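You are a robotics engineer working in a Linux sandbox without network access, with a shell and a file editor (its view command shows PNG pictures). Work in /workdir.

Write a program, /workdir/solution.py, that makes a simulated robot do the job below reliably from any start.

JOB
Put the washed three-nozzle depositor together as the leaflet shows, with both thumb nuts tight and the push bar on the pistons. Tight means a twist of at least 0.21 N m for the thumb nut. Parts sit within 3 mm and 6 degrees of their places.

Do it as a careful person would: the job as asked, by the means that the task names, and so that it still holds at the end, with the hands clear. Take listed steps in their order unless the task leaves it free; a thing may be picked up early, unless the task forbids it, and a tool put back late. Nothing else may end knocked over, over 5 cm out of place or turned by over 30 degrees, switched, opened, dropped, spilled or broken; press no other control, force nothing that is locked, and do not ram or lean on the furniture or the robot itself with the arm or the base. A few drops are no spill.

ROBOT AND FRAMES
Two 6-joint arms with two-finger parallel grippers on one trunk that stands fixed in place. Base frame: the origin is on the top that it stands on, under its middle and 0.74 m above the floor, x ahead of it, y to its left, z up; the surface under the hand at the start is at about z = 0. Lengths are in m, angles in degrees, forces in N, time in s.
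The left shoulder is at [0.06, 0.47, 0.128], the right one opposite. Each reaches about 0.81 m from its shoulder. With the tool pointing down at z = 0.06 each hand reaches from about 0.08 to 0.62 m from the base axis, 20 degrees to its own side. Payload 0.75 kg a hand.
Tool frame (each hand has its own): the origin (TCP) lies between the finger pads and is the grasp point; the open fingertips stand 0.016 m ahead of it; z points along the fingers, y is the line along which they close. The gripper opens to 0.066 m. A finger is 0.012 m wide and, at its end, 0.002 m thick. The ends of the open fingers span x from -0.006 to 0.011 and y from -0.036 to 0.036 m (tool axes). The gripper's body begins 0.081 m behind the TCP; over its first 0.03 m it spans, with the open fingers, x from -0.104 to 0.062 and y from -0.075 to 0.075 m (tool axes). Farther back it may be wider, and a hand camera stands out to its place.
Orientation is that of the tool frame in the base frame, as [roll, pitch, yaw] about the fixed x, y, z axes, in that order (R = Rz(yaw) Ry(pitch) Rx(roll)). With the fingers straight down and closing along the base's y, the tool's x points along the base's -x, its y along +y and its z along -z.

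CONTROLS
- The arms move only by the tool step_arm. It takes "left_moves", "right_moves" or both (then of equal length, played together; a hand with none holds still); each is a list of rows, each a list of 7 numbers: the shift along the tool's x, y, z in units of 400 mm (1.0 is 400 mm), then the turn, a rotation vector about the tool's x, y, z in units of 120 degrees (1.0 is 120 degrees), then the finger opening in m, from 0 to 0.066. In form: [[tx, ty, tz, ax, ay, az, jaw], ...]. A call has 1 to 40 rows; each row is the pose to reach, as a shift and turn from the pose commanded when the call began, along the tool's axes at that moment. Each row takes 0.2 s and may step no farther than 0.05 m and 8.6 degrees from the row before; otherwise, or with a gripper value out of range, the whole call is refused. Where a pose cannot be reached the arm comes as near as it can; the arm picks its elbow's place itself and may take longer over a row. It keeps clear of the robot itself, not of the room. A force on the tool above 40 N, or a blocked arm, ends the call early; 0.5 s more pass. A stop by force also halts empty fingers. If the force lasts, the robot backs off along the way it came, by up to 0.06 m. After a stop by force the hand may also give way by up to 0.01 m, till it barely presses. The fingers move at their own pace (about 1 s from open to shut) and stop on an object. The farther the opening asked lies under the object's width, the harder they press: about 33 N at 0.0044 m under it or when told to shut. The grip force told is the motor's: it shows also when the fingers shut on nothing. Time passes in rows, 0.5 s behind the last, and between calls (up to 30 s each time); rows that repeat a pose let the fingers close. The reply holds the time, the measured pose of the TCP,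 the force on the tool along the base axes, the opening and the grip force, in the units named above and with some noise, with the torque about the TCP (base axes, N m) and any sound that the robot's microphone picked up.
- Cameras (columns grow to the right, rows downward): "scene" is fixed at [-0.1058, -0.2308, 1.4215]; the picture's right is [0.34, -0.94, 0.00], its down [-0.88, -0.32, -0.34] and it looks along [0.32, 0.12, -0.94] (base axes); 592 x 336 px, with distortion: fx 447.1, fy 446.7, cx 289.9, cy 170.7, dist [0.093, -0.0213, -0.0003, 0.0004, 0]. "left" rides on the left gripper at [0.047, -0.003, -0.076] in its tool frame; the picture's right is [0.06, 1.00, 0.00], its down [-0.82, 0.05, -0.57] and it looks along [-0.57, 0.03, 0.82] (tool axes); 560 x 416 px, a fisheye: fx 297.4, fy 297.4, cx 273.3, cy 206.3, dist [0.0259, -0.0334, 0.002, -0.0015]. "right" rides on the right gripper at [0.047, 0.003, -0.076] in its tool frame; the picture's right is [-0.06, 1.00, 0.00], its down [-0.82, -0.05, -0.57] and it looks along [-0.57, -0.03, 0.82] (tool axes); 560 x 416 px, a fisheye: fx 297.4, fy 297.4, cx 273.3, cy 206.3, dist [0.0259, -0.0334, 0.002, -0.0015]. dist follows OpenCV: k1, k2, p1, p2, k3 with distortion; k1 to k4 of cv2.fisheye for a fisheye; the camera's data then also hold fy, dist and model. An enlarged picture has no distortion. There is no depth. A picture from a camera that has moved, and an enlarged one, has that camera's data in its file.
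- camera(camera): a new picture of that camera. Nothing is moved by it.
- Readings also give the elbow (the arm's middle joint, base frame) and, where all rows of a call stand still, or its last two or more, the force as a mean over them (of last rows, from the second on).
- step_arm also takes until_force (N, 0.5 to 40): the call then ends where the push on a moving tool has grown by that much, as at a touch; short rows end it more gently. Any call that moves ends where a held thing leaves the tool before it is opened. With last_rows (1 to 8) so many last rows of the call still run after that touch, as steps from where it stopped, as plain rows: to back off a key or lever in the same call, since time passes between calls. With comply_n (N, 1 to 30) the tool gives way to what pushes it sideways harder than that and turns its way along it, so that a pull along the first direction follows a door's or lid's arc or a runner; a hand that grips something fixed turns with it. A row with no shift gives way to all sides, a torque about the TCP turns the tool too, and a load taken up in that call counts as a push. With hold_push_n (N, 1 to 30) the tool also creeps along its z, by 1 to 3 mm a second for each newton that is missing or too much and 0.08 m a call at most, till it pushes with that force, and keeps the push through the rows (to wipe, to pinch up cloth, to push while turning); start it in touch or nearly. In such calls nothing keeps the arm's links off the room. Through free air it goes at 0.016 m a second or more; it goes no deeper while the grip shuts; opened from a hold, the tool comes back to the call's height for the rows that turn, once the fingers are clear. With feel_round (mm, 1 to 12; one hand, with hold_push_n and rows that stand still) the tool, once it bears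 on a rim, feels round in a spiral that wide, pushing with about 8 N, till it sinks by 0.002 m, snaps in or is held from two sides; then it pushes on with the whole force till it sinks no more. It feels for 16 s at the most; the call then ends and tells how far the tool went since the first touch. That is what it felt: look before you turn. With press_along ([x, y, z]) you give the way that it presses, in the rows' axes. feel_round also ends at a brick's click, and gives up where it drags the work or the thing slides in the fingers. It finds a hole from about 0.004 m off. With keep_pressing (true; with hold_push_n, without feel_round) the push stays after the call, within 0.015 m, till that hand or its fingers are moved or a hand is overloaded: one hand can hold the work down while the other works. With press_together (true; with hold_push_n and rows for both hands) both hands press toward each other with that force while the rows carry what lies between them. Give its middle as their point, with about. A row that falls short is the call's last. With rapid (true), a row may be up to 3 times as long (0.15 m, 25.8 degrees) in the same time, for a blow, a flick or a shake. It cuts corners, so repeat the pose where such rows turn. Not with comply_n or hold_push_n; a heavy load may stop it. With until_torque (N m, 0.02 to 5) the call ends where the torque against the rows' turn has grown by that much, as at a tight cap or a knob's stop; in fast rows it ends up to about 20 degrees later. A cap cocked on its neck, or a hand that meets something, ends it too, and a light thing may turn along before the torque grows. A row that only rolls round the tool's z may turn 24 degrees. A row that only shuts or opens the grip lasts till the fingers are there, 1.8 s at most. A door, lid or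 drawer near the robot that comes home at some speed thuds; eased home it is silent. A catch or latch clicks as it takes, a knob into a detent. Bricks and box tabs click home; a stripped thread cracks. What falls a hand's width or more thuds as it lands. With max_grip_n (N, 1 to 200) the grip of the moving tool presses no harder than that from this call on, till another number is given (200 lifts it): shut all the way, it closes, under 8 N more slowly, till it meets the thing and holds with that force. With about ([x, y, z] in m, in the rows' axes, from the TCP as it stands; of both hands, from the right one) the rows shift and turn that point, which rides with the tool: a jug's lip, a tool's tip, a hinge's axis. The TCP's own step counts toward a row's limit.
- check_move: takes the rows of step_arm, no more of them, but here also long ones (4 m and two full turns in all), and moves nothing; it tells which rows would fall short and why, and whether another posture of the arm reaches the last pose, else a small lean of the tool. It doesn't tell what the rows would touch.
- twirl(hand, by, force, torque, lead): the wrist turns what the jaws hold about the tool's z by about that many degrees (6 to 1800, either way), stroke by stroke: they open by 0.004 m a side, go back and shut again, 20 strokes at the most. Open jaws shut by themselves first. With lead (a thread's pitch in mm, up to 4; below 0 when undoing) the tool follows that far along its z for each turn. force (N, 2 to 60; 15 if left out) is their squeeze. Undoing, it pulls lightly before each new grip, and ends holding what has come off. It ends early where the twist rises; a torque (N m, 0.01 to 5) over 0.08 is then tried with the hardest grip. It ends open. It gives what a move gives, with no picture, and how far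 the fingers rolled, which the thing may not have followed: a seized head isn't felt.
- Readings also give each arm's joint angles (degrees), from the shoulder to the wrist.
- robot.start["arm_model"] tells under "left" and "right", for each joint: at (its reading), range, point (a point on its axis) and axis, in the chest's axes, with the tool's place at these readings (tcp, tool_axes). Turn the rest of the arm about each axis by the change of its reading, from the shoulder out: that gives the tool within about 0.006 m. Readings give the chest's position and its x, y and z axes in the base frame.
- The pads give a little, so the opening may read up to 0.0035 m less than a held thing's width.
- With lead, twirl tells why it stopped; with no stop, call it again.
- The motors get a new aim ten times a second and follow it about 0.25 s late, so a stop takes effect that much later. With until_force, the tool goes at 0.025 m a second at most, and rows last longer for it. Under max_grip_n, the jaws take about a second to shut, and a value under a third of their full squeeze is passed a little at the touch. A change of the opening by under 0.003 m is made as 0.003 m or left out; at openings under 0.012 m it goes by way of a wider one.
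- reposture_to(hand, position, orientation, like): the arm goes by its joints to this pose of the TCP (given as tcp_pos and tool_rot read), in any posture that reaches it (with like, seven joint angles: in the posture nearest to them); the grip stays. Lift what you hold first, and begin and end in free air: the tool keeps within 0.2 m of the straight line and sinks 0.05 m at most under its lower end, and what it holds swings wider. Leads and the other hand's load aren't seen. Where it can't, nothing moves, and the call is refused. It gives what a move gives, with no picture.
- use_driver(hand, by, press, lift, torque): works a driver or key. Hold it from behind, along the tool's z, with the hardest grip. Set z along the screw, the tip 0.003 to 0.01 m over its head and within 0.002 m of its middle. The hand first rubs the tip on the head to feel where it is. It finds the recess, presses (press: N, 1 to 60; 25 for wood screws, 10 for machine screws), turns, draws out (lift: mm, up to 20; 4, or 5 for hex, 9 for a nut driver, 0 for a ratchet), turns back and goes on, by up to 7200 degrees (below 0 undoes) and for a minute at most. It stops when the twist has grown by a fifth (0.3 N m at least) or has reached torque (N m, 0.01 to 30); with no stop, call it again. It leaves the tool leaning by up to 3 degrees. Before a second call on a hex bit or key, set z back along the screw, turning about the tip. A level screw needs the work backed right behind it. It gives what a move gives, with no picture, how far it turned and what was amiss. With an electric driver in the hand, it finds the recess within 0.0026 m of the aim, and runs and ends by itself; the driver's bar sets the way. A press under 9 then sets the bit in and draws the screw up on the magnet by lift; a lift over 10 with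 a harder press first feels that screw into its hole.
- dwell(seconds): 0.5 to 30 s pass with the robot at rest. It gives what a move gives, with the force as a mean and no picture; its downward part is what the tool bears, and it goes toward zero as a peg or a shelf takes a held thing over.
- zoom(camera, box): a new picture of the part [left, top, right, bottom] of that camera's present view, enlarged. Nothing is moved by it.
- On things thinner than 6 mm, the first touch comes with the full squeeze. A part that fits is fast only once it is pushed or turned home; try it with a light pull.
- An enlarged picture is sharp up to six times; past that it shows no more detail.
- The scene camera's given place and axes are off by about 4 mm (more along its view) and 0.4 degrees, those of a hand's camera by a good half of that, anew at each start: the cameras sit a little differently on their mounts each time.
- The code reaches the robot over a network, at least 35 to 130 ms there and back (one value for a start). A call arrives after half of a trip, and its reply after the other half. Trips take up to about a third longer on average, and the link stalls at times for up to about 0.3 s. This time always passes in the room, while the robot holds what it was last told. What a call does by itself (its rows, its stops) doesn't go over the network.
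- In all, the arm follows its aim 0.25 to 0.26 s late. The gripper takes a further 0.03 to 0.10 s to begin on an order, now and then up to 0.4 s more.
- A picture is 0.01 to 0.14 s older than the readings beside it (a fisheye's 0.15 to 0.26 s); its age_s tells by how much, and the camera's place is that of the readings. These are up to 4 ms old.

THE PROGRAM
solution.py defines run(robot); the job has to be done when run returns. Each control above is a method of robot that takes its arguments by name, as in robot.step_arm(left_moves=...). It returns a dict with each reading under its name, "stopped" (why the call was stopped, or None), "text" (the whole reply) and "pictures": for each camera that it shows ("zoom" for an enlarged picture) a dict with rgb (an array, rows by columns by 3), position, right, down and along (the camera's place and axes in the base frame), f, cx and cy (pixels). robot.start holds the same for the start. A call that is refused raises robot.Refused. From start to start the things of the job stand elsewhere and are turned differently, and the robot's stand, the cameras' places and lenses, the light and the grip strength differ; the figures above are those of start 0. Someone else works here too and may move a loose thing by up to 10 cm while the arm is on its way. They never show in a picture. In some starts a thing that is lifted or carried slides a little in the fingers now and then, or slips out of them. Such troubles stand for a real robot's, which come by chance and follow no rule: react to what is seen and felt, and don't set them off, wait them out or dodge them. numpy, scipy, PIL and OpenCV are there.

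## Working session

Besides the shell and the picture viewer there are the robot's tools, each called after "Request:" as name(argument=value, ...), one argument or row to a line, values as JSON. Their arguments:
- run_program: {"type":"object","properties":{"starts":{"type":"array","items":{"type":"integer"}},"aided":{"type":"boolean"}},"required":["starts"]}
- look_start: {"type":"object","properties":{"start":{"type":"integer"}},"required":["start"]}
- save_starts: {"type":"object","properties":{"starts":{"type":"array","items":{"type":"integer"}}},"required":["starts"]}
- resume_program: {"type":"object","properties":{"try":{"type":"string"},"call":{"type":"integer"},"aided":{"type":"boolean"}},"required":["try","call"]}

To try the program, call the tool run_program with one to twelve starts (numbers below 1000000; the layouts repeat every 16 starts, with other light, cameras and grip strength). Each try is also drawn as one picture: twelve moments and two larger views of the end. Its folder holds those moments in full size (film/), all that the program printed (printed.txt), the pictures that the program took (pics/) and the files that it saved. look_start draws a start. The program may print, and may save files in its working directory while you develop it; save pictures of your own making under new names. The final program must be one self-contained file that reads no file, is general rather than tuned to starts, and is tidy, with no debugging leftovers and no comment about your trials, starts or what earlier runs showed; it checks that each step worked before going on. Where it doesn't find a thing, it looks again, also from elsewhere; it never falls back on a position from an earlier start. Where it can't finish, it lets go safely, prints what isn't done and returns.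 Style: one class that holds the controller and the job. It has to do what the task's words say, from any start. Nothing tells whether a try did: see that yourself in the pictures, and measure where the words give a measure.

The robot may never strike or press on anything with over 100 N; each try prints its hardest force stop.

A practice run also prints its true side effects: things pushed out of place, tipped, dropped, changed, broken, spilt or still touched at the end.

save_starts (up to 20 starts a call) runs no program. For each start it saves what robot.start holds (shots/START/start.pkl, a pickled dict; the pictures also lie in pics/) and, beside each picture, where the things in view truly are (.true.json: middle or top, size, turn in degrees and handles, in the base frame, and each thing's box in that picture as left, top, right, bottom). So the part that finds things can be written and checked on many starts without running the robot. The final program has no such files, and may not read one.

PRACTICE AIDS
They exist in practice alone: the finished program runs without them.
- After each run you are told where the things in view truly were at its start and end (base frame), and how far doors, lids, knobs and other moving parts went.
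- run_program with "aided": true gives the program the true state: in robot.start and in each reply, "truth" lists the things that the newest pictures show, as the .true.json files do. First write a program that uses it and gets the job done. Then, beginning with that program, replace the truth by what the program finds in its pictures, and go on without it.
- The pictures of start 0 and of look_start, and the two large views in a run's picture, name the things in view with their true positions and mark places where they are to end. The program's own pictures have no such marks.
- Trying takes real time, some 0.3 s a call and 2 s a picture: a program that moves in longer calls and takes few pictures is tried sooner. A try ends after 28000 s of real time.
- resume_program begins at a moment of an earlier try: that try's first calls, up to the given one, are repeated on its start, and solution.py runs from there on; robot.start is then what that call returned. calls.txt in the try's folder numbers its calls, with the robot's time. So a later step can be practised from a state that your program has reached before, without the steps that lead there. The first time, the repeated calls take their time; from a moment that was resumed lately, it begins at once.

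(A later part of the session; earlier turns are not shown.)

```bash
cd /workdir && cat dev/c_vision.py dev/d_arm.py
```

```text
# ---------------------------------------------------------------- pictures

INKS = np.array([[0, 0, 0], [0.7, -1.4, 0.7], [-0.6, 0, 0.6], [-1 / 3, -1 / 3, -1 / 3], [0.1, -1.1, 0.1]], np.float32)


def view_of(picture):
    """An enlarged (pinhole) picture, brought to a common brightness."""
    rgb = picture["rgb"].astype(np.float32)
    rgb *= 170 / np.clip(np.percentile(rgb[::4, ::4].mean(axis=2), 85), 90, 230)
    return Record(rgb=cv2.GaussianBlur(rgb, (0, 0), 0.8), f=picture["f"], fields={},
                  centre=np.array([picture["cx"], picture["cy"]]) - 0.5, size=np.array(rgb.shape[1::-1]))


def project(view, camera, points):
    local = (points - camera[:3, 3]) @ camera[:3, :3]
    return local[..., :2] / np.maximum(local[..., 2:], 1e-4) * view.f + view.centre, local[..., 2]


def rays(view, camera, pixels):
    pixels = np.asarray(pixels, float)
    return unit(np.concatenate([(pixels - view.centre) / view.f, np.ones_like(pixels[..., :1])], -1)) @ camera[:3, :3].T


def blocked(eye, points, bodies):
    """Which points are hidden from the eye by the solids of these (pose, solids) pairs."""
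    hidden = np.zeros(len(points), bool)
    for T, solids in bodies:
        start = (eye - T[:3, 3]) @ T[:3, :3]
        span = (points - eye) @ T[:3, :3]
        length = np.linalg.norm(span, axis=1)
        way = span / length[:, None]
        for part in solids:
            to_centre = part.centre - start
            near = np.flatnonzero(~hidden & (to_centre @ to_centre - (way @ to_centre).clip(0, length) ** 2 < part.radius ** 2))
            if not (part.opaque and len(near)):
                continue
            rate = way[near] @ part.planes[:, :3].T
            rate[np.abs(rate) < 1e-9] = 1e-9
            at = -(part.planes[:, :3] @ start + part.planes[:, 3] + 0.3 * MM) / rate
            enter = np.where(rate < 0, at, 0).max(axis=1)
            leave = np.minimum(np.where(rate > 0, at, 9).min(axis=1), length[near] - 2 * MM)
            hit = enter < leave
            for x, y, radius in part.holes:
                hit &= np.maximum(*(np.linalg.norm(start[:2] + way[near, :2] * t[:, None] - (x, y), axis=1)
                                    for t in (enter, leave))) > radius + 0.3 * MM
            hidden[near[hit]] = True
    return hidden


def visible_edges(view, camera, T, edges, bodies, pitch=5.0, most=420):
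    """The rows of an edge table that show in the view, thinned out, and a weight for each."""
    sight = unit((camera[:3, 3] - T[:3, 3]) @ T[:3, :3] - edges[:, :3])
    f1, f2 = (sight * edges[:, 6:9]).sum(axis=1), (sight * edges[:, 9:12]).sum(axis=1)
    shows = edges[:, 16].astype(int)
    index = np.flatnonzero((f1 * f2 < 0) & (shows & OUTLINE > 0) | (np.minimum(f1, f2) > 0.1) & (shows & CREASE > 0))
    points = apply(T, edges[index, :3])
    at, depth = project(view, camera, points)
    keep = (depth > 0.01) & (at > 3).all(axis=1) & (at < view.size - 4).all(axis=1)
    keep[keep] = ~blocked(camera[:3, 3], points[keep], bodies)
    index, at = index[keep], at[keep]
    length = np.linalg.norm(project(view, camera, apply(T, edges[index, :3] + edges[index, 3:6]))[0] - at, axis=1)
    share = np.minimum(length / max(pitch, length.sum() / most), 1)
    index = index[np.diff(np.floor(np.cumsum(share) + 0.5), prepend=0) > 0]
    return index


def edge_normals(view, camera, T, rows):
    """Places, pixels and outward normals in the picture of edge rows."""
    points = apply(T, rows[:, :3])
    at = project(view, camera, points)[0]
    along = unit(project(view, camera, points + 0.01 * rows[:, 3:6] @ T[:3, :3].T)[0] - at)
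    out = project(view, camera, points + 0.1 * MM * rows[:, 12:15] @ T[:3, :3].T)[0] - at
    normal = along[:, ::-1] * [1, -1]
    return points, at, normal * np.where((normal * out).sum(axis=1) < 0, -1, 1)[:, None]


def direction_fields(view, blur):
    """For each ink, at half size: where edges run which way, as cosine and sine of twice the angle."""
    if 0 not in view.fields:
        gx, gy = (cv2.Sobel(view.rgb, cv2.CV_32F, *order, scale=1 / 8) for order in ((1, 0), (0, 1)))
        layers = []
        for ink, mix in enumerate(INKS):
            if ink in (RED, BLUE):
                x, y = gx @ mix, gy @ mix
                xx, xy, yy = x * x, x * y, y * y
            else:
                if ink != ANY:
                    layers.append(layers[ANY])
                    continue
                mean = np.full(3, 1 / 3, np.float32)
                xx, xy, yy = (gx * gx) @ mean, (gx * gy) @ mean, (gy * gy) @ mean
            norm = xx + yy + 30
            layers.append(cv2.resize(np.dstack([(xx - yy) / norm, 2 * xy / norm]), None, fx=0.5, fy=0.5, interpolation=cv2.INTER_AREA))
        view.fields[0] = layers
    if blur not in view.fields:
        padded = [cv2.copyMakeBorder(cv2.GaussianBlur(layer, (0, 0), blur / 2), 1, 1, 1, 1, cv2.BORDER_CONSTANT, value=0)
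                  for layer in view.fields[0]]
        view.fields[blur] = np.stack(padded) * np.float32(np.hypot(1, blur / 2))
    return view.fields[blur]


def edge_agreement(view, pixels, normal, ink, blur):
    """How well edges of the picture lie at the pixels (..., n, 2) and across the normals."""
    fields = direction_fields(view, blur)
    rows, columns = fields.shape[1:3]
    u = np.clip(pixels[..., 0] * 0.5 + 1.25, 0, columns - 1).astype(np.int32)
    v = np.clip(pixels[..., 1] * 0.5 + 1.25, 0, rows - 1).astype(np.int32)
    found = fields.reshape(-1, 2).view(np.complex64)[:, 0].take((ink * rows + v) * columns + u)
    nx, ny = normal[..., 0].astype(np.float32), normal[..., 1].astype(np.float32)
    return found.real * (nx * nx - ny * ny) + found.imag * (2 * nx * ny)


def edge_profiles(view, at, normal, ink, reach):
    """Strength of an edge of the right ink at each step along the normals, and its exact place where it peaks."""
    steps = np.arange(-reach - 2, reach + 3, dtype=np.float32)
    line = at[:, None] + normal[:, None] * steps[:, None]
    along = normal[:, None, ::-1] * [1, -1]
    colour = sum(cv2.remap(view.rgb, (line + k * along).astype(np.float32), None, cv2.INTER_LINEAR,
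                           borderMode=cv2.BORDER_REPLICATE) for k in (-1.5, 0, 1.5)) / 3
    change = (colour[:, 2:] - colour[:, :-2]) / 2
    strength = np.where((ink == ANY)[:, None], np.sqrt((change ** 2).mean(axis=2)),
                        -np.einsum("nsc,nc->ns", change, INKS[ink]))
    before, here, after = strength[:, :-2], strength[:, 1:-1], strength[:, 2:]
    peak = (here > before) & (here >= after) & (here > 1.2)
    place = steps[2:-2] + np.where(peak, 0.5 * (before - after) / np.minimum(before - 2 * here + after, -1e-6), 0)
    return np.where(peak, here ** 2 / (here ** 2 + 16), 0), place



def pixel_rates(view, camera, origin, points):
    """How the pixels of points move (n, 2, 6) with a step of the body that carries them."""
    local = (points - camera[:3, 3]) @ camera[:3, :3]
    slope = local[:, :2] / local[:, 2:]
    shift = (camera[:3, :2].T - slope[:, :, None] * camera[:3, 2]) * (view.f / local[:, 2, None, None])
    return np.concatenate([shift, np.cross((points - origin)[:, None], shift)], axis=2)


def root_of(covariance):
    values, vectors = np.linalg.eigh(covariance)
    return vectors * np.sqrt(values.clip(1e-14))


def searched(view, camera, T, rows, root, rng):
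    """The likeliest pose round T, as a step in units of the root of its covariance."""
    points, at, normal = edge_normals(view, camera, T, rows)
    rates = (pixel_rates(view, camera, T[:3, 3], points) @ root).astype(np.float32)
    across = np.einsum("na,nak->nk", normal, rates)
    stiffness = across.T @ across / len(rows)
    spread = np.sqrt(np.trace(stiffness))
    if spread < 1.2:
        return np.zeros(6)
    at, ink = at.astype(np.float32), rows[:, 15].astype(np.int32)
    blurs = [blur for blur in (10, 10, 5, 5) if blur < 0.8 * spread] + [2.5, 2.5]
    tries = rng.normal(size=(int(np.clip(spread * 150, 500, 5000)), 6)) * 1.2
    for blur in blurs:
        pixels = at + (tries.astype(np.float32) @ rates.reshape(-1, 6).T).reshape(len(tries), -1, 2)
        score = edge_agreement(view, pixels, normal, ink, blur).mean(axis=1) - 0.004 * (tries ** 2).sum(axis=1)
        best = tries[np.argsort(-score)[:int(6 * blur)]]
        scatter = root_of(np.linalg.inv(stiffness / (0.4 * blur) ** 2 + 4 * np.eye(6)))
        children = np.repeat(best, 24, axis=0)
        tries = np.vstack([best, children + rng.normal(size=children.shape) @ scatter.T])
    return best[0]


def fit(view, camera, guess, covariance, form, bodies, rng):
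    """The pose of a shape in a view, from a guess of that covariance; None if too little of it shows."""
    def shown(T, most):
        return form.edges[visible_edges(view, camera, T, form.edges, bodies + [(T, form.solids)], most=most)]

    rows = shown(guess, 140)
    if len(rows) < 10:
        return None
    root = root_of(covariance)
    step = searched(view, camera, guess, rows, root, rng)
    for reach, sigma, anew in ((6, 3.0, True), (4, 2.0, False), (3, 1.2, True), (3, 1.0, False), (3, 0.9, False)):
        T = nudged(guess, root @ step)
        rows = shown(T, 400) if anew else rows
        if len(rows) < 10:
            return None
        points, at, normal = edge_normals(view, camera, T, rows)
        rough = form.rough * view.f / np.median(project(view, camera, points)[1])
        reach, sigma = reach + int(2 * rough), np.hypot(sigma, rough)
        strength, place = edge_profiles(view, at, normal, rows[:, 15].astype(int), reach)
        weights = strength * np.exp(-0.5 * (place / sigma) ** 2)
        weight, miss = weights.max(axis=1), place[np.arange(len(rows)), weights.argmax(axis=1)]
        rates = np.einsum("na,nak->nk", normal, pixel_rates(view, camera, T[:3, 3], points))
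        weighed = rates.T * weight / (2 * sigma ** 2)
        information, pull = weighed @ rates, weighed @ miss
        step = step + np.linalg.solve(root.T @ information @ root + np.eye(6), root.T @ pull - step)
    return Record(pose=nudged(guess, root @ step), seen_at=T, information=information, pull=pull,
                  support=weight.mean(), count=len(rows), surprise=np.linalg.norm(step))


def camera_pose(picture):
    u, _, vt = np.linalg.svd(np.column_stack([picture["right"], picture["down"], picture["along"]]))
    return pose(picture["position"], u @ vt)


def zoom_box(lens, middle, half):
    """A strip of a fisheye picture whose enlargement, a square as wide as the strip, is that window of slopes."""
    ends = np.array([middle - (half, 0), middle + (half, 0)])
    radius = np.maximum(np.linalg.norm(ends, axis=1, keepdims=True), 1e-6)
    pixels = ends / radius * np.arctan(radius) * lens["f"] + (lens["cx"], lens["cy"])
    height, width = lens["rgb"].shape[:2]
    row = np.clip(pixels[:, 1].mean(), 12, height - 12)
    left = np.clip(pixels[0, 0], 0, width - 100)
    return [int(left), int(row - 12), int(np.clip(pixels[1, 0], left + 100, width)), int(row + 12)]


# ---------------------------------------------------------------- the arms
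# Joints: waist, shoulder, elbow, forearm roll, wrist pitch, wrist roll. These functions take arrays of any shape.

UPPER_ARM, FOREARM, WRIST_TO_TOOL, KINK = 0.3059, 0.30, 0.20, 11.31 * DEG
LOWEST = np.array([-150, -95, 23, -168, 12, -170]) * DEG
HIGHEST = np.array([150, 66, 150, 168, 121, 170]) * DEG
TOOL_AXES = np.array([[0.0, 0, 1], [0, 1, 0], [-1, 0, 0]])
DOWN = np.diag([-1.0, 1, -1])
NO_MOVE = np.array([0.04, 0.08, 0.08, 0.1, 0.1, 0.15]) * DEG


def about(axis, angles):
    angles = np.asarray(angles, float)[..., None, None]
    cross = np.cross(np.eye(3), axis)
    return np.eye(3) + np.sin(angles) * cross + (1 - np.cos(angles)) * (cross @ cross)


def poses(p, R):
    T = np.zeros(np.broadcast_shapes(np.shape(p)[:-1], R.shape[:-2]) + (4, 4))
    T[..., :3, :3], T[..., :3, 3], T[..., 3, 3] = R, p, 1
    return T


def linkage(shoulder, q):
    """The tool's pose, the elbow, the wrist and the joints' axes."""
    waist = about(Z, q[..., 0])
    elbow = shoulder + (waist @ about(Y, q[..., 1] + KINK))[..., 2] * UPPER_ARM
    forearm = waist @ about(Y, q[..., 1] + q[..., 2] - np.pi / 2) @ about(X, q[..., 3])
    wrist = elbow + forearm[..., 0] * FOREARM
    R = forearm @ about(Y, q[..., 4]) @ about(X, q[..., 5]) @ TOOL_AXES
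    axes = np.stack([waist[..., 2], waist[..., 1], waist[..., 1], forearm[..., 0], forearm[..., 1], R[..., 2]], axis=-2)
    return Record(tool=poses(wrist + R[..., 2] * WRIST_TO_TOOL, R), elbow=elbow, wrist=wrist, axes=axes)


def joints_for(shoulder, T):
    """The joints that put the tool at T; beyond its reach the arm comes out straight, which is past its limits."""
    x, y, z = np.moveaxis(T[..., :3, 3] - T[..., :3, 2] * WRIST_TO_TOOL - shoulder, -1, 0)
    bend = np.arccos(np.clip((x * x + y * y + z * z - UPPER_ARM ** 2 - FOREARM ** 2) / (2 * UPPER_ARM * FOREARM), -1, 1))
    waist, elbow = np.arctan2(y, x), bend + KINK
    lean = np.arctan2(np.hypot(x, y), z) - np.arctan2(FOREARM * np.sin(bend), UPPER_ARM + FOREARM * np.cos(bend)) - KINK
    M = about(Y, np.pi / 2 - lean - elbow) @ about(Z, -waist) @ T[..., :3, :3] @ TOOL_AXES.T
    return np.stack([waist, lean, elbow, np.arctan2(M[..., 1, 0], -M[..., 2, 0]), np.arccos(M[..., 0, 0].clip(-1, 1)),
                     np.arctan2(M[..., 0, 1], M[..., 0, 2])], axis=-1)


def gravity_torques(shoulder, arm):
    """What the arm's weight puts on each joint, in N m."""
    hand = arm.tool[..., :3, 3] - 0.1 * arm.tool[..., :3, 2] - 0.02 * arm.tool[..., :3, 0]
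    upper, fore = 0.7 * arm.elbow + 0.3 * shoulder, 0.4 * arm.elbow + 0.6 * arm.wrist
    at_wrist = 0.9 * (hand - arm.wrist)
    at_elbow = 0.9 * (hand - arm.elbow) + 0.75 * (fore - arm.elbow)
    at_shoulder = 0.9 * (hand - shoulder) + 0.75 * (fore - shoulder) + 0.8 * (upper - shoulder)
    moments = np.stack([at_shoulder, at_shoulder, at_elbow, at_wrist, at_wrist, at_wrist], axis=-2)
    return (np.cross(moments, -9.8 * Z) * arm.axes).sum(axis=-1)


def friction_lag(shoulder, q):
    """How far each joint stays behind its command."""
    load = abs(gravity_torques(shoulder, linkage(shoulder, q))[1])
    return np.array([0.1, 0.42 + 0.08 * load, 0.42, 0.18, 0.24, 0.16]) * DEG


def strain(q):
    """A cost for postures near the joints' limits, infinite beyond them, and for a stretched arm, which is unsteady."""
    room = np.minimum(q - LOWEST, HIGHEST - q)
    cost = ((1 - room / (np.array([10, 10, 22, 50, 16, 20]) * DEG)).clip(0) ** 2).sum(axis=-1)
    cost = cost + ((60 * DEG - q[..., 2]).clip(0) / (18 * DEG)) ** 2
    return np.where(room.min(axis=-1) < 0, np.inf, cost + 0.1 * q[..., 3] ** 2 + 0.02 * q[..., 5] ** 2)


def body_balls(shoulder, q, balls):
    """The balls of a hand, given in its tool's axes, and of its forearm, placed in the world."""
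    arm = linkage(shoulder, q)
    centres = balls[:, :3] @ np.swapaxes(arm.tool[..., :3, :3], -1, -2) + arm.tool[..., None, :3, 3]
    along = np.linspace(0.15, 1, 6)[:, None]
    forearm = arm.wrist[..., None, :] * (1 - along) + arm.elbow[..., None, :] * along
    return np.concatenate([centres, forearm], axis=-2), np.vstack([balls[:, 3:], np.tile([0.035, 0.015], (6, 1))])


def gaps(points, T, form, within):
    """Distances from points to a shape, good where they are less than within (one number, or one for each point)."""
    local = T[:3, :3].T @ points.reshape(-1, 3).T - (T[:3, 3] @ T[:3, :3])[:, None]
    distance = np.broadcast_to(within, points.shape[:-1]).flatten()
    near = np.flatnonzero(outside_of(local, form.corners) < distance)
    local = local[:, near]
    for part in form.solids if len(near) else ():
        close = outside_of(local, part.corners) < distance[near]
        to_part = (part.planes[:, :3] @ local[:, close] + part.planes[:, 3:]).max(axis=0, initial=-1)
        distance[near[close]] = np.minimum(distance[near[close]], to_part)
    return distance.reshape(points.shape[:-1])


def outside_of(columns, corners):
    """How far points, given as columns, lie outside the box round the corners."""
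    low, high = corners.min(axis=0)[:, None], corners.max(axis=0)[:, None]
    return (np.abs(columns - (low + high) / 2) - (high - low) / 2).max(axis=0)


def rows_needed(shoulder, a, b, shift, rotation):
    """Into how many steps the way between two postures must be cut to keep each under a shift and a rotation."""
    tools = linkage(shoulder, np.linspace(a, b, 5)).tool
    steps = np.array([step_between(A, B) for A, B in zip(tools, tools[1:])])
    return 1 + int(4 * max(np.linalg.norm(steps[:, :3], axis=1).max() / shift, np.linalg.norm(steps[:, 3:], axis=1).max() / rotation))


def rows_between(shoulder, a, b):
    return list(np.linspace(a, b, 1 + rows_needed(shoulder, a, b, 0.048, 8.4 * DEG))[1:])


def eased(a, b, shoulder):
    """Postures from a to b that slow down toward the end, where the arm would else cut the corner."""
    count = rows_needed(shoulder, a, b, 0.04, 7.6 * DEG)
    steps = np.r_[0.5, np.ones(count - 1), 0.4, 0.1]
    return [a + (b - a) * share for share in np.cumsum(steps) / steps.sum()]
```

```bash
cd /workdir && cat dev/g_core.py dev/i_find.py
```

```text
# ---------------------------------------------------------------- the controller and the job

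MAST = shape("mast", [np.zeros((0, 17))], [solid(cone(45, 0, 45, 30)), solid(cone(32, 0, 32, 700))])
BASES = shape("bases", [np.zeros((0, 17))], [solid(cone(r, 0, r, z, (60, y))) for y in (-470, 470) for r, z in ((112, 22), (70, 160))])
WORK_LOW, WORK_HIGH = np.array([-0.05, -0.55]), np.array([0.72, 0.63])
MODEL_ERROR = spread_of(0.2, 0.1)
DRIFT = spread_of(1.2, 0.25)
LANDMARKS = LEFT_DRAINER.name, RIGHT_DRAINER.name, FRAME.name
SEEN, WELL_SEEN = 0.36, 0.52
EMPTY = 3 * MM
RELAY = 1.5
OVERLOOK = 0.3
SPOTS = [(0.34, 0.13), (0.48, 0.15), (0.48, 0.38), (0.34, 0.32), (0.2, 0.38), (0.18, 0.13),
         (0.34, -0.13), (0.48, -0.15), (0.48, -0.38), (0.34, -0.32), (0.2, -0.38), (0.18, -0.13)]

# What goes on the frame, in order: the part, its places along the deck, its height there, and how far above that it enters.
LEAFLET_STEPS = [(NOZZLE, SEATS, 32, 30), (BARREL, SEATS, DECK, 14), (PLATE, (0,), 142, 29), (NUT, STUDS, 150, 21),
                 (PISTON, SEATS, 76, 74), (BAR, (0,), 190, 19)]


class DepositorJob:
    """One Kalman filter holds the errors of the arms and cameras and the poses of all things.

    A thing's pose is kept in its parent's axes: the world's, a tool's or the frame's.
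    """

    def __init__(self, robot):
        self.robot = robot
        self.rng = np.random.default_rng(0)
        self.covariance = np.zeros((0, 0))
        self.nodes, self.things = [], []
        self.left, self.right = self.arms = [self.new_arm(name, robot.start) for name in ("left", "right")]
        self.at_rest = True
        self.frame, self.trouble, self.tried, self.mishaps = None, None, None, []
        self.seats = [Record(form=form, pose=pose(np.array([x, 0, z]) * MM), entry=entry * MM, on_frame=True, thing=None, tries=0)
                      for form, places, z, entry in LEAFLET_STEPS for x in places]

    # ------------------------------------------------------------ what is where

    def new_slot(self, covariance):
        start = len(self.covariance)
        self.covariance = np.pad(self.covariance, (0, len(covariance)))
        self.covariance[start:, start:] = covariance
        return slice(start, len(self.covariance))

    def new_node(self, form, T, covariance, parent=None):
        self.nodes.append(Record(slot=self.new_slot(covariance), form=form, pose=T, parent=parent))
        return self.nodes[-1]

    def new_arm(self, name, start):
        """Its errors are the joints' offsets, their sag under load, and a drift of the tool that is left over."""
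        offsets, sag = np.array([1.3, 1.5, 1.5, 3, 2.5, 2.5]) * DEG, np.array([0, 0.1, 0.15, 0.5, 0.5, 0]) * DEG
        picture = start["pictures"][name]
        arm = Record(name=name, slot=self.new_slot(np.diag(np.r_[offsets ** 2, sag ** 2, np.diag(DRIFT)])), errors=np.zeros(18),
                     shoulder=np.add(start["chest position"], start["arm_model"][name]["point"][1]),
                     lag=np.zeros(6), jaw=WIDE_OPEN * MM, held=None, parked=False, lens=picture)
        self.read(arm, start)
        arm.q_seen = arm.aim = arm.q
        arm.mount = inverse(linkage(arm.shoulder, arm.q).tool) @ camera_pose(picture)
        arm.camera = self.new_node(None, arm.mount, spread_of(2.5, 0.3), arm)
        arm.hand = self.new_node(hand_shape(WIDE_OPEN), np.eye(4), np.zeros((6, 6)), arm)
        return arm

    def new_thing(self, form, T, covariance):
        self.things.append(self.new_node(form, T, covariance))
        return self.things[-1]

    def assume(self, thing, T, covariance, parent=None):
        """Forget what was known of a thing and take it to be at T in its parent's axes."""
        thing.pose, thing.parent = T, parent
        self.covariance[thing.slot], self.covariance[:, thing.slot] = 0, 0
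        self.covariance[thing.slot, thing.slot] = covariance

    def loosen(self, thing, slack):
        self.covariance[thing.slot, thing.slot] += slack

    def forget(self, thing):
        self.things.remove(thing)
        self.nodes.remove(thing)

    def true_joints(self, arm, q):
        return q + arm.errors[:6] + arm.errors[6:12] * gravity_torques(arm.shoulder, linkage(arm.shoulder, q))

    def joints(self, arm, T):
        """What the joints read when the tool is truly at T."""
        q = joints_for(arm.shoulder, poses(T[..., :3, 3] - arm.errors[12:15], turn(-arm.errors[15:]) @ T[..., :3, :3]))
        beyond = q[..., 2:3] < KINK + 1e-6
        return np.where(beyond, q, 2 * q - self.true_joints(arm, q))

    def located(self, node):
        """The world pose of a tool or a thing, and how it steps with the filter's state."""
        rates = np.zeros((6, len(self.covariance)))
        if hasattr(node, "shoulder"):
            links = linkage(node.shoulder, self.true_joints(node, node.q))
            pivots = np.array([node.shoulder, node.shoulder, links.elbow] + [links.wrist] * 3)
            jacobian = np.vstack([np.cross(links.axes, links.tool[:3, 3] - pivots).T, links.axes.T])
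            rates[:, node.slot] = np.hstack([jacobian, jacobian * gravity_torques(node.shoulder, links), np.eye(6)])
            return nudged(links.tool, node.errors[12:]), rates
        outer, rates = (np.eye(4), rates) if node.parent is None else self.located(node.parent)
        T = outer @ node.pose
        rates = carried(outer[:3, 3], T[:3, 3]) @ rates
        rates[:, node.slot] += np.kron(np.eye(2), outer[:3, :3])
        return T, rates

    def where(self, node):
        return self.located(node)[0]

    def seen_from(self, arm, thing):
        """The camera's pose, the thing's pose, and how the second steps against the first with the state."""
        (camera, camera_rates), (T, rates) = self.located(arm.camera), self.located(thing)
        return camera, T, rates - carried(camera[:3, 3], T[:3, 3]) @ camera_rates

    def absorb(self, arm, thing, found):
        """Update the filter with a fit of the thing in a picture from this arm."""
        in_camera = inverse(self.where(arm.camera)) @ found.seen_at
        damping = np.linalg.inv(np.eye(6) + found.information @ MODEL_ERROR)
        information, pull = damping @ found.information, damping @ found.pull
        total = np.zeros(len(self.covariance))
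        for _ in range(3):
            camera, T, rates = self.seen_from(arm, thing)
            reach = self.covariance @ rates.T
            gain = reach @ np.linalg.inv(np.eye(6) + information @ rates @ reach)
            change = gain @ (pull + information @ (step_between(T, camera @ in_camera) + rates @ total)) - total
            total += change
            for each in self.arms:
                each.errors += change[each.slot]
            for node in self.nodes:
                node.pose = nudged(node.pose, change[node.slot])
        self.covariance -= gain @ information @ reach.T
        self.covariance = (self.covariance + self.covariance.T) / 2

    # ------------------------------------------------------------ looking

    def view(self, arm, points, margin=0.08):
        """An enlarged picture that holds the points, taken once the arm is still."""
        if not self.at_rest:
            self.take(self.robot.dwell(seconds=0.5))
            self.at_rest = True
        local = apply(inverse(self.where(arm.camera)), points)
        slopes = local[:, :2] / np.maximum(local[:, 2:], 0.02)
        low, high = np.maximum(slopes.min(axis=0), (-1.3, -1.6)), np.minimum(slopes.max(axis=0), (1.3, 0.8))
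        box = zoom_box(arm.lens, (low + high) / 2, np.clip((high - low).max() / 2 + margin, max(0.22, 0.06 / local[:, 2].mean()), 1.1))
        picture = self.robot.zoom(camera=arm.name, box=box)["pictures"]["zoom"]
        view = view_of(picture)
        view.arm, view.q, view.opening = arm, joints_for(arm.shoulder, camera_pose(picture) @ inverse(arm.mount)), arm.opening
        self.recall(view)
        return view

    def recall(self, view):
        """Take the arm to be as it was for the view. The farther it has come, the less is known of its drift."""
        arm = view.arm
        kept = np.exp(-(np.linalg.norm((view.q - arm.q_seen) * (1, 1, 1, 0.5, 0.5, 0.3)) / 0.6) ** 2 - 0.002)
        drift = slice(arm.slot.stop - 6, arm.slot.stop)
        self.covariance[drift] *= kept
        self.covariance[:, drift] *= kept
        self.covariance[drift, drift] += (1 - kept ** 2) * DRIFT
        arm.errors[12:] *= kept
        arm.q = arm.q_seen = view.q
        arm.hand.form = hand_shape(round(view.opening / MM))

    def bodies(self, arm, but=None):
        return [(self.where(node), node.form.solids) for node in self.things + [arm.hand] if node is not but]

    def measure(self, view, arm, thing, slacks=(0,)):
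        """Fit a thing in the view, letting it have shifted by each slack in turn till it fits well.

        Gives how well it fits, or None if too little of it is in sight.
        """
        camera, T, rates = self.seen_from(arm, thing)
        best, bodies = None, self.bodies(arm, thing)
        for slack in slacks:
            loosened = self.covariance.copy()
            loosened[thing.slot, thing.slot] += slack
            found = fit(view, camera, T, rates @ loosened @ rates.T + MODEL_ERROR, thing.form, bodies, self.rng)
            if found and (best is None or found.support > best[0].support + 0.06):
                best = found, loosened
            if best and best[0].support > WELL_SEEN:
                break
        if best and best[0].support > SEEN:
            self.covariance = best[1]
            self.absorb(arm, thing, best[0])
        return best and best[0].support

    def slacks(self, thing):
        """How a thing may have shifted unseen: a little, or a good deal."""
        if thing.parent in self.arms:
            to_origin = carried(thing.grip.pinch, thing.pose[:3, 3])
            slack = to_origin @ spread_of((1, 0.2, 1), (0.4, 1.5, 0.4)) @ to_origin.T
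            return 0.25 * slack, 4 * slack, 25 * slack, 100 * slack
        if thing.parent:
            slack = spread_of((0.1, 0.1, 0.3), 0.7 if thing.form is PISTON else 0.1)
        elif thing.form.name in LANDMARKS:
            slack = spread_of((1, 1, 0), (0, 0, 0.5))
        elif angle(thing.pose[:3, 2], Z) < 3 * DEG:
            slack = spread_of((1, 1, 0.3), (0.1, 0.1, 0.5))
        else:
            slack = spread_of((1, 1, 0.5), 1.2)
        return 0.25 * slack, 4 * slack, 36 * slack

    def look(self, arm, things, points=None):
        """Take a picture of the things and fit them in turn; tells for each whether it was seen."""
        if points is None:
            points = np.vstack([apply(self.where(thing), thing.form.corners) for thing in things])
        view = self.view(arm, points)
        for landmark in self.things:
            if landmark.form.name in LANDMARKS and landmark not in things and landmark.parent is None:
                self.measure(view, arm, landmark, (0.04 * self.slacks(landmark)[0],))
        return [(self.measure(view, arm, thing, self.slacks(thing)) or 0) > SEEN for thing in things]

    # ------------------------------------------------------------ moving

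    def read(self, arm, reply):
        R = Rotation.from_euler("xyz", reply[arm.name + "_tool_rot"], degrees=True).as_matrix()
        arm.q = joints_for(arm.shoulder, pose(reply[arm.name + "_tcp_pos"], R))
        arm.opening, arm.force = reply[arm.name + "_width"], np.array(reply[arm.name + "_force"])
        arm.twist = abs(R[:, 2] @ reply[arm.name + "_ft_torque"])

    def take(self, reply):
        for arm in self.arms:
            self.read(arm, reply)
        self.at_rest = False
        return reply["stopped"] or ("out of reach" if "out of reach" in reply["text"] else None)

    def send(self, arm, moves, **options):
        """Command poses given in the axes of the last command; gives why the arm stopped, if it did."""
        rows = [[*map(float, T[:3, 3] / 0.4), *map(float, turn_vector(T[:3, :3]) / (120 * DEG)), arm.jaw] for T in moves]
        stopped = self.take(self.robot.step_arm(**{arm.name + "_moves": rows}, **options))
        arm.aim = joints_for(arm.shoulder, linkage(arm.shoulder, arm.aim).tool @ moves[-1])
        if stopped:
            arm.aim, arm.lag = arm.q, np.zeros(6)
        if arm.held and arm.grasp - arm.opening > 4 * MM:
            arm.grasp = arm.opening
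            raise Setback(f"the {arm.held.form.name} slipped in the hand")
        return stopped

    def play(self, arm, path, afresh=True, **options):
        """Send the joints through the path, each led by its friction.

        Unless it starts afresh, what the command now lies beyond the arm is kept, as a push or a correction.
        """
        aims, lead, before = [arm.aim if afresh else arm.q + arm.lag], arm.lag, arm.q
        for q in path:
            moves = np.abs(q - before) > NO_MOVE
            lead = np.where(moves, np.sign(q - before) * friction_lag(arm.shoulder, q), lead)
            before = np.where(moves, q, before)
            aims += rows_between(arm.shoulder, aims[-1], before + lead)
        for first in range(0, len(aims) - 1, 40):
            tools = linkage(arm.shoulder, np.array(aims[first:first + 41])).tool
            stopped = self.send(arm, inverse(tools[0]) @ tools[1:], **options)
            if stopped:
                return stopped
        arm.lag = lead
        return None

    def line(self, arm, goal, step=0.008, **options):
        """Move the tool straight to its true goal."""
        start = self.where(arm)
        way = step_between(start, goal)
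        count = int(max(np.linalg.norm(way[:3]) / step, np.linalg.norm(way[3:]) / (3 * DEG))) + 1
        path = self.joints(arm, np.array([nudged(start, way * k / count) for k in range(count + 1)]))
        return self.play(arm, (path[1:] + arm.q - path[0]).clip(LOWEST - 4 * DEG, HIGHEST + 4 * DEG), **options)

    def settle(self, arm, goal, point, tolerance, tries=4):
        """Bring a point of the tool to where the goal has it, within a tolerance along each world axis."""
        for _ in range(tries):
            if (np.abs(apply(goal, point) - apply(self.where(arm), point)) < tolerance).all():
                return True
            self.line(arm, goal, afresh=False)
        return False

    def grip(self, arm, opening, force=200):
        arm.jaw = float(opening)
        self.send(arm, [np.eye(4)], max_grip_n=force)

    def clearance(self, arm, q, balls, extra=0.0, ignore=()):
        """For postures q: the gap to the table and to each thing, in units of the gap that should be kept."""
        centres, sizes = body_balls(arm.shoulder, self.true_joints(arm, q), balls)
        radius, wanted = sizes[:, 0], sizes[:, 1] + extra
        within = radius + 2.5 * wanted
        distances = [centres[..., 2], gaps(centres, np.eye(4), MAST, within), np.where(radius < 0.03, gaps(centres, np.eye(4), BASES, within), 1)]
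        distances += [(WORK_HIGH - centres[..., :2]).min(axis=-1)]
        distances += [gaps(centres, self.where(thing), thing.form, within) for thing in self.things
                      if thing.parent is not arm and thing not in ignore]
        return np.stack([((distance - radius) / wanted).min(axis=-1) for distance in distances], axis=-1)

    def raised(self, arm, q, level):
        """The posture with the tool lifted to that level, drawn in where the arm is too short for it."""
        T = linkage(arm.shoulder, q).tool
        if T[2, 3] >= level:
            return q
        T[2, 3] = level
        wrist = T[:3, 3] - T[:3, 2] * WRIST_TO_TOOL - arm.shoulder
        room = np.sqrt(max(0.597 ** 2 - wrist[2] ** 2, 0.01))
        T[:2, 3] -= wrist[:2] * max(0, 1 - room / np.linalg.norm(wrist[:2]))
        return joints_for(arm.shoulder, T).clip(LOWEST, HIGHEST)

    def travel(self, arm, goal):
        """Go to a posture over the top of whatever is in the way, with the other arm parked."""
        for other in self.arms:
            if other is not arm:
                self.park(other)
        self.pass_over(arm, goal)
        arm.parked = False

    def park(self, arm):
        if not arm.parked:
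            self.pass_over(arm, self.joints(arm, pose((0.25, 0.96 * arm.shoulder[1], 0.3), DOWN)))
            arm.parked = True

    def bulk(self, arm):
        """The balls of a hand and of what it holds."""
        balls = hand_balls(round(max(arm.opening, arm.jaw) / MM))
        if not arm.held:
            return balls
        load = balls_of(arm.held.form)
        return np.vstack([balls, np.column_stack([apply(arm.held.pose, load[:, :3]), load[:, 3:]])])

    def pass_over(self, arm, goal):
        best = None
        for level in (0, 0.1, 0.15, 0.2, 0.25, 0.3, 0.35, 0.4):
            corners = [arm.q, self.raised(arm, arm.q, level), self.raised(arm, goal, level), goal]
            way = np.vstack([np.linspace(a, b, 2 + int(np.abs(b - a).max() / DEG)) for a, b in zip(corners, corners[1:])])
            points = linkage(arm.shoulder, way).tool[:, :3, 3]
            from_ends = np.linalg.norm(points - points[[0, -1], None], axis=2)
            room = self.clearance(arm, way, self.bulk(arm), np.minimum(0.25 * from_ends.min(axis=0), 0.02)[:, None]).min(axis=1)
            lack = (np.minimum((room[[0, -1], None].clip(max=1) + from_ends / 0.04).min(axis=0) - 0.1, 1) - room).max()
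            if best is None or lack + level < best[0]:
                best = lack + level, corners
            if lack <= 0:
                break
        corners = best[1]
        path = [q for a, b in zip(corners, corners[1:]) if np.abs(b - a).max() > 0 for q in eased(a, b, arm.shoulder)]
        stopped = self.play(arm, path) if path else None
        if stopped:
            raise Setback(f"the {arm.name} arm was stopped on its way: {stopped}")
        arm.aim = arm.q + arm.lag

    # ------------------------------------------------------------ finding things

    def vantage(self, point, used=()):
        """An arm and a posture high over the table that look at a point, from another side than the used ways."""
        tilt, heading, roll = np.radians(box((2, 15, 30, 42), range(0, 360, 30), range(0, 360, 30))).T
        R = about(Z, heading) @ about(Y, -tilt) @ about(Z, roll - heading) @ DOWN
        tools = poses(point + R[..., 2] * (OVERLOOK - point[2]) / R[:, 2:, 2] - R[..., 0] * 0.047, R)
        cost = 1.5 * tilt ** 2 + 0.3 * np.sin(roll) ** 2 + sum(2 * np.exp(-((R[..., 2] - way) ** 2).sum(axis=1) / 0.12) for way in used)
        best = Record(cost=np.inf)
        for arm in self.arms:
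            q = self.joints(arm, tools)
            total = cost + 0.3 * strain(q) + 0.1 * np.abs(q - arm.q).sum(axis=1) + 0.3 * arm.parked + 100 * bool(arm.held)
            few = np.argsort(total)[:60]
            total = total[few] + np.where(self.clearance(arm, q[few], hand_balls(WIDE_OPEN), 0.02).min(axis=1) < 1, np.inf, 0)
            if total.min() < best.cost:
                k = few[total.argmin()]
                best = Record(cost=total.min(), arm=arm, q=q[k], way=R[k, :, 2])
        return best

    def overview(self, vantage):
        """Go to a vantage and take a picture of all that the fingers don't hide."""
        arm = vantage.arm
        if not arm.held:
            arm.jaw = WIDE_OPEN * MM
        self.travel(arm, vantage.q)
        return self.view(arm, apply(self.where(arm.camera), 0.3 * np.array(box((-0.72, 0.72), (-1.5, -0.06), (1,)))), 0)
```

```bash
cd /workdir && cat dev/f_grips.py dev/h_moves.py
```

```text
# ---------------------------------------------------------------- ways to hold the parts

def grips_for(width, opening, top, pinches, tilts, offset=PAD_MIDDLE):
    """Grips across a part's y. A pinch is (x, z) on the part, how deep it lies in the fingers, and a cost."""
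    grips = []
    for (x, z, depth, cost), tilt in itertools.product(pinches, np.radians(tilts)):
        R = turn(Y * tilt) @ DOWN
        tool = pose((np.array([x, 0, z]) - R @ (offset, 0, TIP - depth)) * MM, R)
        back = depth + max((top - z) * np.cos(tilt), -z * np.cos(tilt)) + 0.5 * width * abs(np.sin(tilt)) + 10
        grips.append(Record(tilt=tilt, tool=tool, pinch=np.array([offset, 0, TIP - depth]) * MM, back=back * MM,
                            width=width * MM, opening=opening * MM, cost=cost + 0.8 * tilt ** 2 - 0.1 * tilt))
    return grips


def balls_of(form):
    """Balls that stand for a carried part: its solids' middles and rims."""
    points = form.edges[:, :3]
    points = points[np.unique((points / 0.012).round(), axis=0, return_index=True)[1]]
    return np.column_stack([points, np.full(len(points), 2 * MM), np.full(len(points), 2 * MM)])


GRIPS = {
    "frame": grips_for(57, 66, 62, [(x, 56, 8, abs(x) / 100) for x in (-28, -14, 0, 14, 28)], (-30, -15, 0, 15, 30)),
    "nozzle": grips_for(30, 46, 44, [(0, 36, 4, 0), (0, 38, 3, 0.3)], range(-150, 151, 15)),
    "barrel": grips_for(40, 58, 80, [(0, 64, 8, 0), (0, 48, 7, 0.2)], range(-90, 91, 15)),
    "clamp plate": grips_for(52, 66, 8, [(0, 4, 7, 0)], range(-40, 41, 10)),
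    "thumb nut": grips_for(30, 46, 17, [(0, 11, 4, 0)], range(-150, 151, 15), offset=0),
    "piston": grips_for(14, 34, 132, [(0, 104, 8, 0), (0, 96, 4, 0.2), (0, 60, 4, 0.4), (0, 36, 4, 0.6)], range(-135, 136, 15)),
    "push bar": grips_for(28, 48, 14, [(0, 8, 6, 0)], range(-40, 41, 10)),
}
NUT_GRIP, PITCH, THREAD = 22 * MM, 1.25 * MM, 7.5 * MM
SNUG, TIGHT = 0.14, 0.35


def spins_of(form):
    """The turns about its own z that leave a shape as it was."""
    return poses(np.zeros(3), about(Z, np.radians(np.arange(0, 360, 15 if form.round else 180))))


def rests_of(form):
    """The poses in which a part can be set down on the table, with its middle over the origin."""
    tilts = {"nozzle": (90,), "thumb nut": (0, 90), "barrel": (0, 90), "piston": (0, 95.5)}.get(form.name, (0,))
    rests = []
    for tilt in tilts:
        for heading in range(0, 360 if tilt else 1 if form.round else 180, 45):
            R = turn(Z * heading * DEG) @ turn(Y * tilt * DEG)
            rests.append(pose((*-R[:2, 2] * form.height / 2, -(form.corners @ R[2]).min()), R))
    return np.array(rests)


def spread_of(shift, tilt):
    """A covariance from standard deviations in mm and degrees."""
    return np.diag(np.r_[np.broadcast_to(shift, 3) * MM, np.broadcast_to(tilt, 3) * DEG] ** 2)


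def axial_pose(foot, axis):
    """The pose of a round part, with its x in the upright plane through its axis."""
    side = unit(np.cross(Z, axis)) if angle(axis, Z) % np.pi > 1e-3 else Y
    side = unit(side - axis * (side @ axis))
    return pose(foot, np.column_stack([np.cross(side, axis), side, axis]))


def squeezed(form, T, grip):
    """A part's pose in the tool's axes once the fingers have shut on it and drawn it to their middle."""
    pinched = apply(inverse(T), grip.pinch) * (not form.round, 0, 1)
    axis = T[:3, 2] if form.round else T[:3, 1]
    R = swing(axis, unit(axis * (1, 0, 1)) if form.round else Y * np.sign(axis[1])) @ T[:3, :3]
    return pose(apply(T, pinched) * (1, 0, 1) - R @ pinched, R)

    # ------------------------------------------------------------ choosing how to move a part

    def place(self, seat):
        return self.where(self.frame) @ seat.pose if seat.on_frame else seat.pose

    def holds(self, form, T, rise, ignore=(), extra=0.0):
        """For each arm and grip: the cost of holding a part at T, lifting it by rise and backing off, and the tool's pose."""
        grips = GRIPS[form.name]
        tools = T @ spins_of(form)[:, None] @ np.array([grip.tool for grip in grips])
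        back = -tools[..., :3, 2] * np.array([grip.back for grip in grips])[:, None]
        stages = np.stack([poses(tools[..., :3, 3] + shift, tools[..., :3, :3]) for shift in (0, back / 2, back, Z * rise / 2, Z * rise)])
        costs = []
        for arm in self.arms:
            q = self.joints(arm, stages)
            cost = np.maximum(strain(q[0]), 0.5 * strain(q).max(axis=0))
            cost[(np.abs(q - q[0]).max(axis=(0, -1)) > 0.8) | (tools[..., 2, 2] > 0.1)] = np.inf
            checked = np.zeros(cost.shape, bool)
            while (due := ~checked & np.isfinite(cost) & (cost <= np.sort(cost, axis=0)[:3].max(axis=0))
                   & ~np.take_along_axis(checked, cost.argmin(axis=0)[None], axis=0)).any():
                room = self.clearance(arm, q[:, due], hand_balls(grips[0].opening / MM), extra, ignore).min(axis=0)
                cost[due] += np.where(room.min(axis=-1) < 0.3, np.inf, 0.4 * ((2.5 - room).clip(0) ** 2).sum(axis=-1))
                checked |= due
            costs.append(cost)
        return np.min(costs, axis=1) + self.bad_luck(grips, T), tools[np.argmin(costs, axis=1), np.arange(len(grips))]

    def bad_luck(self, grips, T):
        """A cost for the grips with which something has gone wrong near that place."""
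        failed = [grip for grip, place in self.mishaps if grip and np.linalg.norm((place - T[:3, 3])[:2]) < 0.04]
        return 0.6 * np.array([failed.count(grip) for grip in grips])

    def stances(self, thing):
        """The poses that a thing may be said to have: some parts are the same either way up."""
        T, form = self.where(thing), thing.form
        flipped = T @ pose(Z * form.height, turn(X * np.pi))
        if not form.round:
            return [T if T[2, 2] > 0 else flipped]
        return [axial_pose(each[:3, 3], each[:3, 2]) for each in ([T, flipped] if form is BARREL else [T])]

    def room_for(self, thing, T):
        """The least gap between the other things and this one, were it at each of the poses T."""
        points = balls_of(thing.form)[:, :3] @ np.swapaxes(T[..., :3, :3], -1, -2) + T[..., None, :3, 3]
        others = [(self.where(other), other.form) for other in self.things if thing not in (other, other.parent)]
        return np.min([gaps(points, *other, 0.06).min(axis=-1) for other in others + [(np.eye(4), MAST), (np.eye(4), BASES)]], axis=0)

    def rests(self, thing):
        """Free places on the table for a thing: some between the arms, and one near each."""
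        spots = np.array(box(np.arange(0.1, 0.5, 0.025), np.arange(-0.45, 0.41, 0.025), (0,)))
        ways = rests_of(thing.form)
        candidates = poses(spots[:, None] + ways[:, :3, 3], ways[:, :3, :3])
        room = self.room_for(thing, candidates)
        free = room > 0.025
        crowding = 2 * (0.06 - room.max(axis=1)).clip(0)
        reach = np.array([np.linalg.norm((spots - arm.shoulder)[:, :2], axis=1) for arm in self.arms])
        chosen = []
        for rank, count in ((reach.max(axis=0), 5), (abs(reach[0] - 0.36), 1), (abs(reach[1] - 0.36), 1)):
            for _ in range(count):
                taken = (np.linalg.norm(spots[:, None] - spots[chosen], axis=2) < 0.045).any(axis=1)
                chosen.append(np.where(free.any(axis=1) & ~taken, rank + crowding, np.inf).argmin())
        return [Record(pose=T, entry=0.0, on_frame=False, cost=1 - T[2, 2]) for T in candidates[chosen][free[chosen]]]

    def route(self, thing, seat, by_table):
        """The cheapest way to take a thing to its seat, or first to a rest from where it can better be taken there."""
        form, stances = thing.form, self.stances(thing)
        grips = GRIPS[form.name]
        own = np.array([grip.cost for grip in grips])
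        picks = [self.holds(form, stance, 0.04) for stance in stances]
        picking = np.min([cost for cost, _ in picks], axis=0) + own

        def leg(to, cost, tools, later):
            a, k = np.unravel_index((picking + cost).argmin(), cost.shape)
            s = np.argmin([costs[a, k] for costs, _ in picks])
            return Record(cost=(picking + cost)[a, k] + later, thing=thing, arm=self.arms[a], grip=grips[k],
                          stance=stances[s], tool=picks[s][1][a, k], seat=to, end=tools[a, k])

        seating, tools = self.holds(form, self.place(seat), seat.entry + 0.02, [thing], 2 * MM)
        if form is NUT:
            elbows = np.array([self.joints(arm, each)[:, 2] for arm, each in zip(self.arms, tools)])
            seating += [12 * grip.tilt ** 2 for grip in grips] + (55 * DEG - elbows).clip(0) / (5 * DEG)
        best = leg(seat, seating, tools, 0)
        if by_table and best.cost > picking.min() + seating.min() + RELAY:
            for rest in self.rests(thing):
                resting, tools = self.holds(form, rest.pose, 0.04, [thing])
                later = min((resting + own + seating).min(), 30 + 10 * angle(rest.pose[:3, 2], Z))
                best = min(best, leg(rest, resting, tools, later + rest.cost + RELAY), key=lambda way: way.cost)
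        return best

    # ------------------------------------------------------------ picking and placing

    @staticmethod
    def following(form, old, new, tool):
        """Where a tool pose goes when the part that it holds goes from old to new, a round part without spinning."""
        R = swing(old[:3, 2], new[:3, 2]) @ old[:3, :3] if form.round else new[:3, :3]
        return pose(new[:3, 3], R) @ inverse(old) @ tool

    def pick(self, plan):
        """Take a thing as planned; False if it lies otherwise than the plan has it."""
        arm, grip, thing = plan.arm, plan.grip, plan.thing
        self.trouble, self.tried = plan.stance[:3, 3], grip
        if thing.parent is None:
            self.assume(thing, plan.stance, self.covariance[thing.slot, thing.slot] + self.slacks(thing)[1])
        before = self.where(thing)
        for back in (grip.back + 0.025, grip.back):
            q = self.joints(arm, plan.tool @ pose(-Z * back))
            if np.isfinite(strain(q)):
                break
        arm.jaw = grip.opening
        self.travel(arm, q)
        if not self.look(arm, [thing])[0]:
            raise Setback(f"the {thing.form.name} is no longer where it was")
        goal = self.following(thing.form, before, self.where(thing), plan.tool)
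        if np.linalg.norm(apply(goal, grip.pinch) - apply(plan.tool, grip.pinch)) > 0.012:
            return False
        self.line(arm, goal @ pose(-Z * (grip.back - 0.004)))
        self.settle(arm, goal @ pose(-Z * (grip.back - 0.004)), grip.pinch, 2.5 * MM)
        if not self.line(arm, goal @ pose(-Z * 0.004)):
            self.settle(arm, goal, grip.pinch, 1.0 * MM)
            self.grip(arm, 0)
        if arm.jaw > 0 or abs(arm.opening - grip.width + 2 * MM) > 4 * MM:
            self.grip(arm, grip.opening)
            self.line(arm, goal @ pose(-Z * grip.back))
            raise Setback(f"the fingers missed the {thing.form.name}")
        arm.held, arm.grasp, thing.grip = thing, arm.opening, grip
        in_hand = squeezed(thing.form, inverse(self.where(arm)) @ self.where(thing), grip)
        self.assume(thing, in_hand, spread_of(0.3, 0.5), arm)
        self.loosen(thing, 2 * self.slacks(thing)[1])
        return True

    def tool_over(self, plan, height):
        """The tool pose, close to the planned one, that holds the part at a height over its seat."""
        form, planned = plan.thing.form, plan.end @ plan.thing.pose
        target = shifted(self.place(plan.seat), Z * height)
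        if not form.round and planned[:3, 0] @ target[:3, 0] < 0:
            target = target @ flat_pose(0, 0, np.pi)
        return self.following(form, planned, target, plan.end)

    def height(self, plan):
        return self.where(plan.thing)[2, 3] - self.place(plan.seat)[2, 3]

    def look_at_seat(self, arm, seat, things):
        """Look at a seat and at things near it, and fit the frame by itself or by its plate; True if all are seen."""
        points = [apply(self.where(thing), thing.form.corners) for thing in things]
        points.append(self.place(seat)[:3, 3] + box((-0.04, 0.04), (-0.04, 0.04), (seat.entry,)))
        marks = [self.frame] + [each.thing for each in self.seats if each.form is PLATE and each.thing] if seat.on_frame else []
        seen = self.look(arm, marks + things, np.vstack(points))
        return all(seen[len(marks):]) and (any(seen[:len(marks)]) or not marks)

    def line_up(self, plan):
        """Bring the held part just over its entry, by looking at both."""
        arm, entry = plan.arm, plan.seat.entry
        for height in (entry + 0.007, entry + 0.004):
            if not self.look_at_seat(arm, plan.seat, [plan.thing]):
                raise Setback(f"the {plan.thing.form.name} or its place can't be made out")
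            self.settle(arm, self.tool_over(plan, height), plan.thing.pose[:3, 3], np.array([1, 1, 2.5]) * MM)

    def lower(self, plan):
        """Take the held part down till it bears. Below its entry it is steered only if nothing else keeps it upright."""
        arm, entry, form = plan.arm, plan.seat.entry, plan.thing.form
        stalls, sliding, height = 0, np.inf, self.height(plan)
        while stalls < (1 if height < 2 * MM and form is not BAR else 3) and height > -3 * MM:
            step = np.clip(0.3 * min(height, abs(height - entry)), 3.5 * MM, 10 * MM)
            steered = height > entry or form in (PISTON, BAR)
            goal = self.tool_over(plan, height - step) if steered else shifted(self.where(arm), -Z * step)
            if self.line(arm, goal, afresh=False):
                break
            stalls, height = (stalls + 1) * (height - self.height(plan) < 0.8 * MM), self.height(plan)
            sliding = min(sliding, arm.force[2])
            if stalls and arm.force[2] > max(sliding, 4) + 8:
                break

    def feel(self, arm):
        """Feel round with the held part for the hole under it."""
        here = self.where(arm)
        above, below = linkage(arm.shoulder, self.joints(arm, np.stack([here, shifted(here, -0.03 * Z)]))).tool
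        down = unit(below[:3, 3] - above[:3, 3]) @ linkage(arm.shoulder, arm.aim).tool[:3, :3]
        self.send(arm, [np.eye(4)] * 3, hold_push_n=8, feel_round=3, press_along=[*map(float, down)])
        arm.aim = arm.q

    def let_go(self, arm):
        """Open the hand and back it off from what it held."""
        thing, arm.held = arm.held, None
        self.assume(thing, self.where(thing), spread_of(2, 2))
        self.grip(arm, thing.grip.opening)
        self.line(arm, self.where(arm) @ pose(-Z * thing.grip.back))

    def carry_over(self, plan):
        """Take the held part to just over its seat, first looking from above the frame whether that is still there."""
        arm, seat = plan.arm, plan.seat
        self.line(arm, shifted(self.where(arm), Z * 0.04))
        goal, balls = self.tool_over(plan, seat.entry + 0.02), self.bulk(arm)
        top = max(apply(self.where(thing), thing.form.corners)[:, 2].max() for thing in self.things if self.frame in (thing, thing.parent))
        rise = top + 0.01 - (apply(goal, balls[:, :3])[:, 2] - balls[:, 3]).min()
        if seat.on_frame and rise > 0.01:
            self.travel(arm, self.raised(arm, self.joints(arm, goal), goal[2, 3] + rise))
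            self.check_frame(arm, seat)
        self.travel(arm, self.joints(arm, self.tool_over(plan, seat.entry + 0.02)))
        self.trouble = self.place(seat)[:3, 3]

    def check_frame(self, arm, seat):
        self.trouble = self.place(seat)[:3, 3]
        if not self.look_at_seat(arm, seat, []):
            raise Setback("the frame is no longer where it was")

    def bring(self, plan):
        """Carry the held part to its seat, work it in and let go of it."""
        arm, seat, thing = plan.arm, plan.seat, plan.thing
        away = np.linalg.norm((self.where(thing) - self.place(seat))[:2, 3])
        inside = seat.on_frame and away < 0.008 and self.height(plan) < 0.55 * seat.entry
        if inside:
            self.line(arm, self.tool_over(plan, self.height(plan) + 2 * MM))
            self.lower(plan)
        else:
            self.carry_over(plan)
        for _ in range(0 if inside else 5):
            self.line_up(plan)
            self.lower(plan)
            if seat.on_frame and self.height(plan) > 0.55 * seat.entry:
                self.feel(arm)
            if not seat.on_frame or self.height(plan) < 0.55 * seat.entry:
                inside = True
                break
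            self.line(arm, shifted(self.where(arm), Z * (seat.entry + 0.015 - self.height(plan))))
            self.loosen(self.frame, self.slacks(self.frame)[1])
        if not inside:
            raise Setback(f"the {thing.form.name} won't go into its place")
        self.let_go(arm)

    def check_seat(self, arm, seat, thing):
        """Look whether a thing sits in its seat, and note it there if it does."""
        form = thing.form
        lift = THREAD if form is NUT else 0
        self.assume(thing, shifted(seat.pose, Z * lift), spread_of((0.5, 0.5, 1.5), 1.5 if form in (PISTON, BAR) else 0.7), self.frame)
        if form is BAR:
            self.loosen(thing, spread_of((3, 3, 0), 0))
        self.loosen(self.frame, self.slacks(self.frame)[0])
        if not self.look_at_seat(arm, seat, [thing]):
            self.assume(thing, self.where(thing), spread_of(5, 5))
            raise Setback(f"the {form.name} doesn't show in its place")
        top = apply(inverse(seat.pose) @ thing.pose, Z * form.height) - Z * (form.height + lift)
        seat.tries += 1
        if max(np.linalg.norm(top[:2]), top[2]) < min(2 + 0.5 * seat.tries, 4.5) * MM and angle(thing.pose[:3, 2], Z) < 4 * DEG:
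            seat.thing = thing
            if form not in (PISTON, BAR):
                self.assume(thing, shifted(seat.pose, Z * lift), spread_of((0.4, 0.4, 0.1), (0.1, 0.1, 0.3)), self.frame)
```

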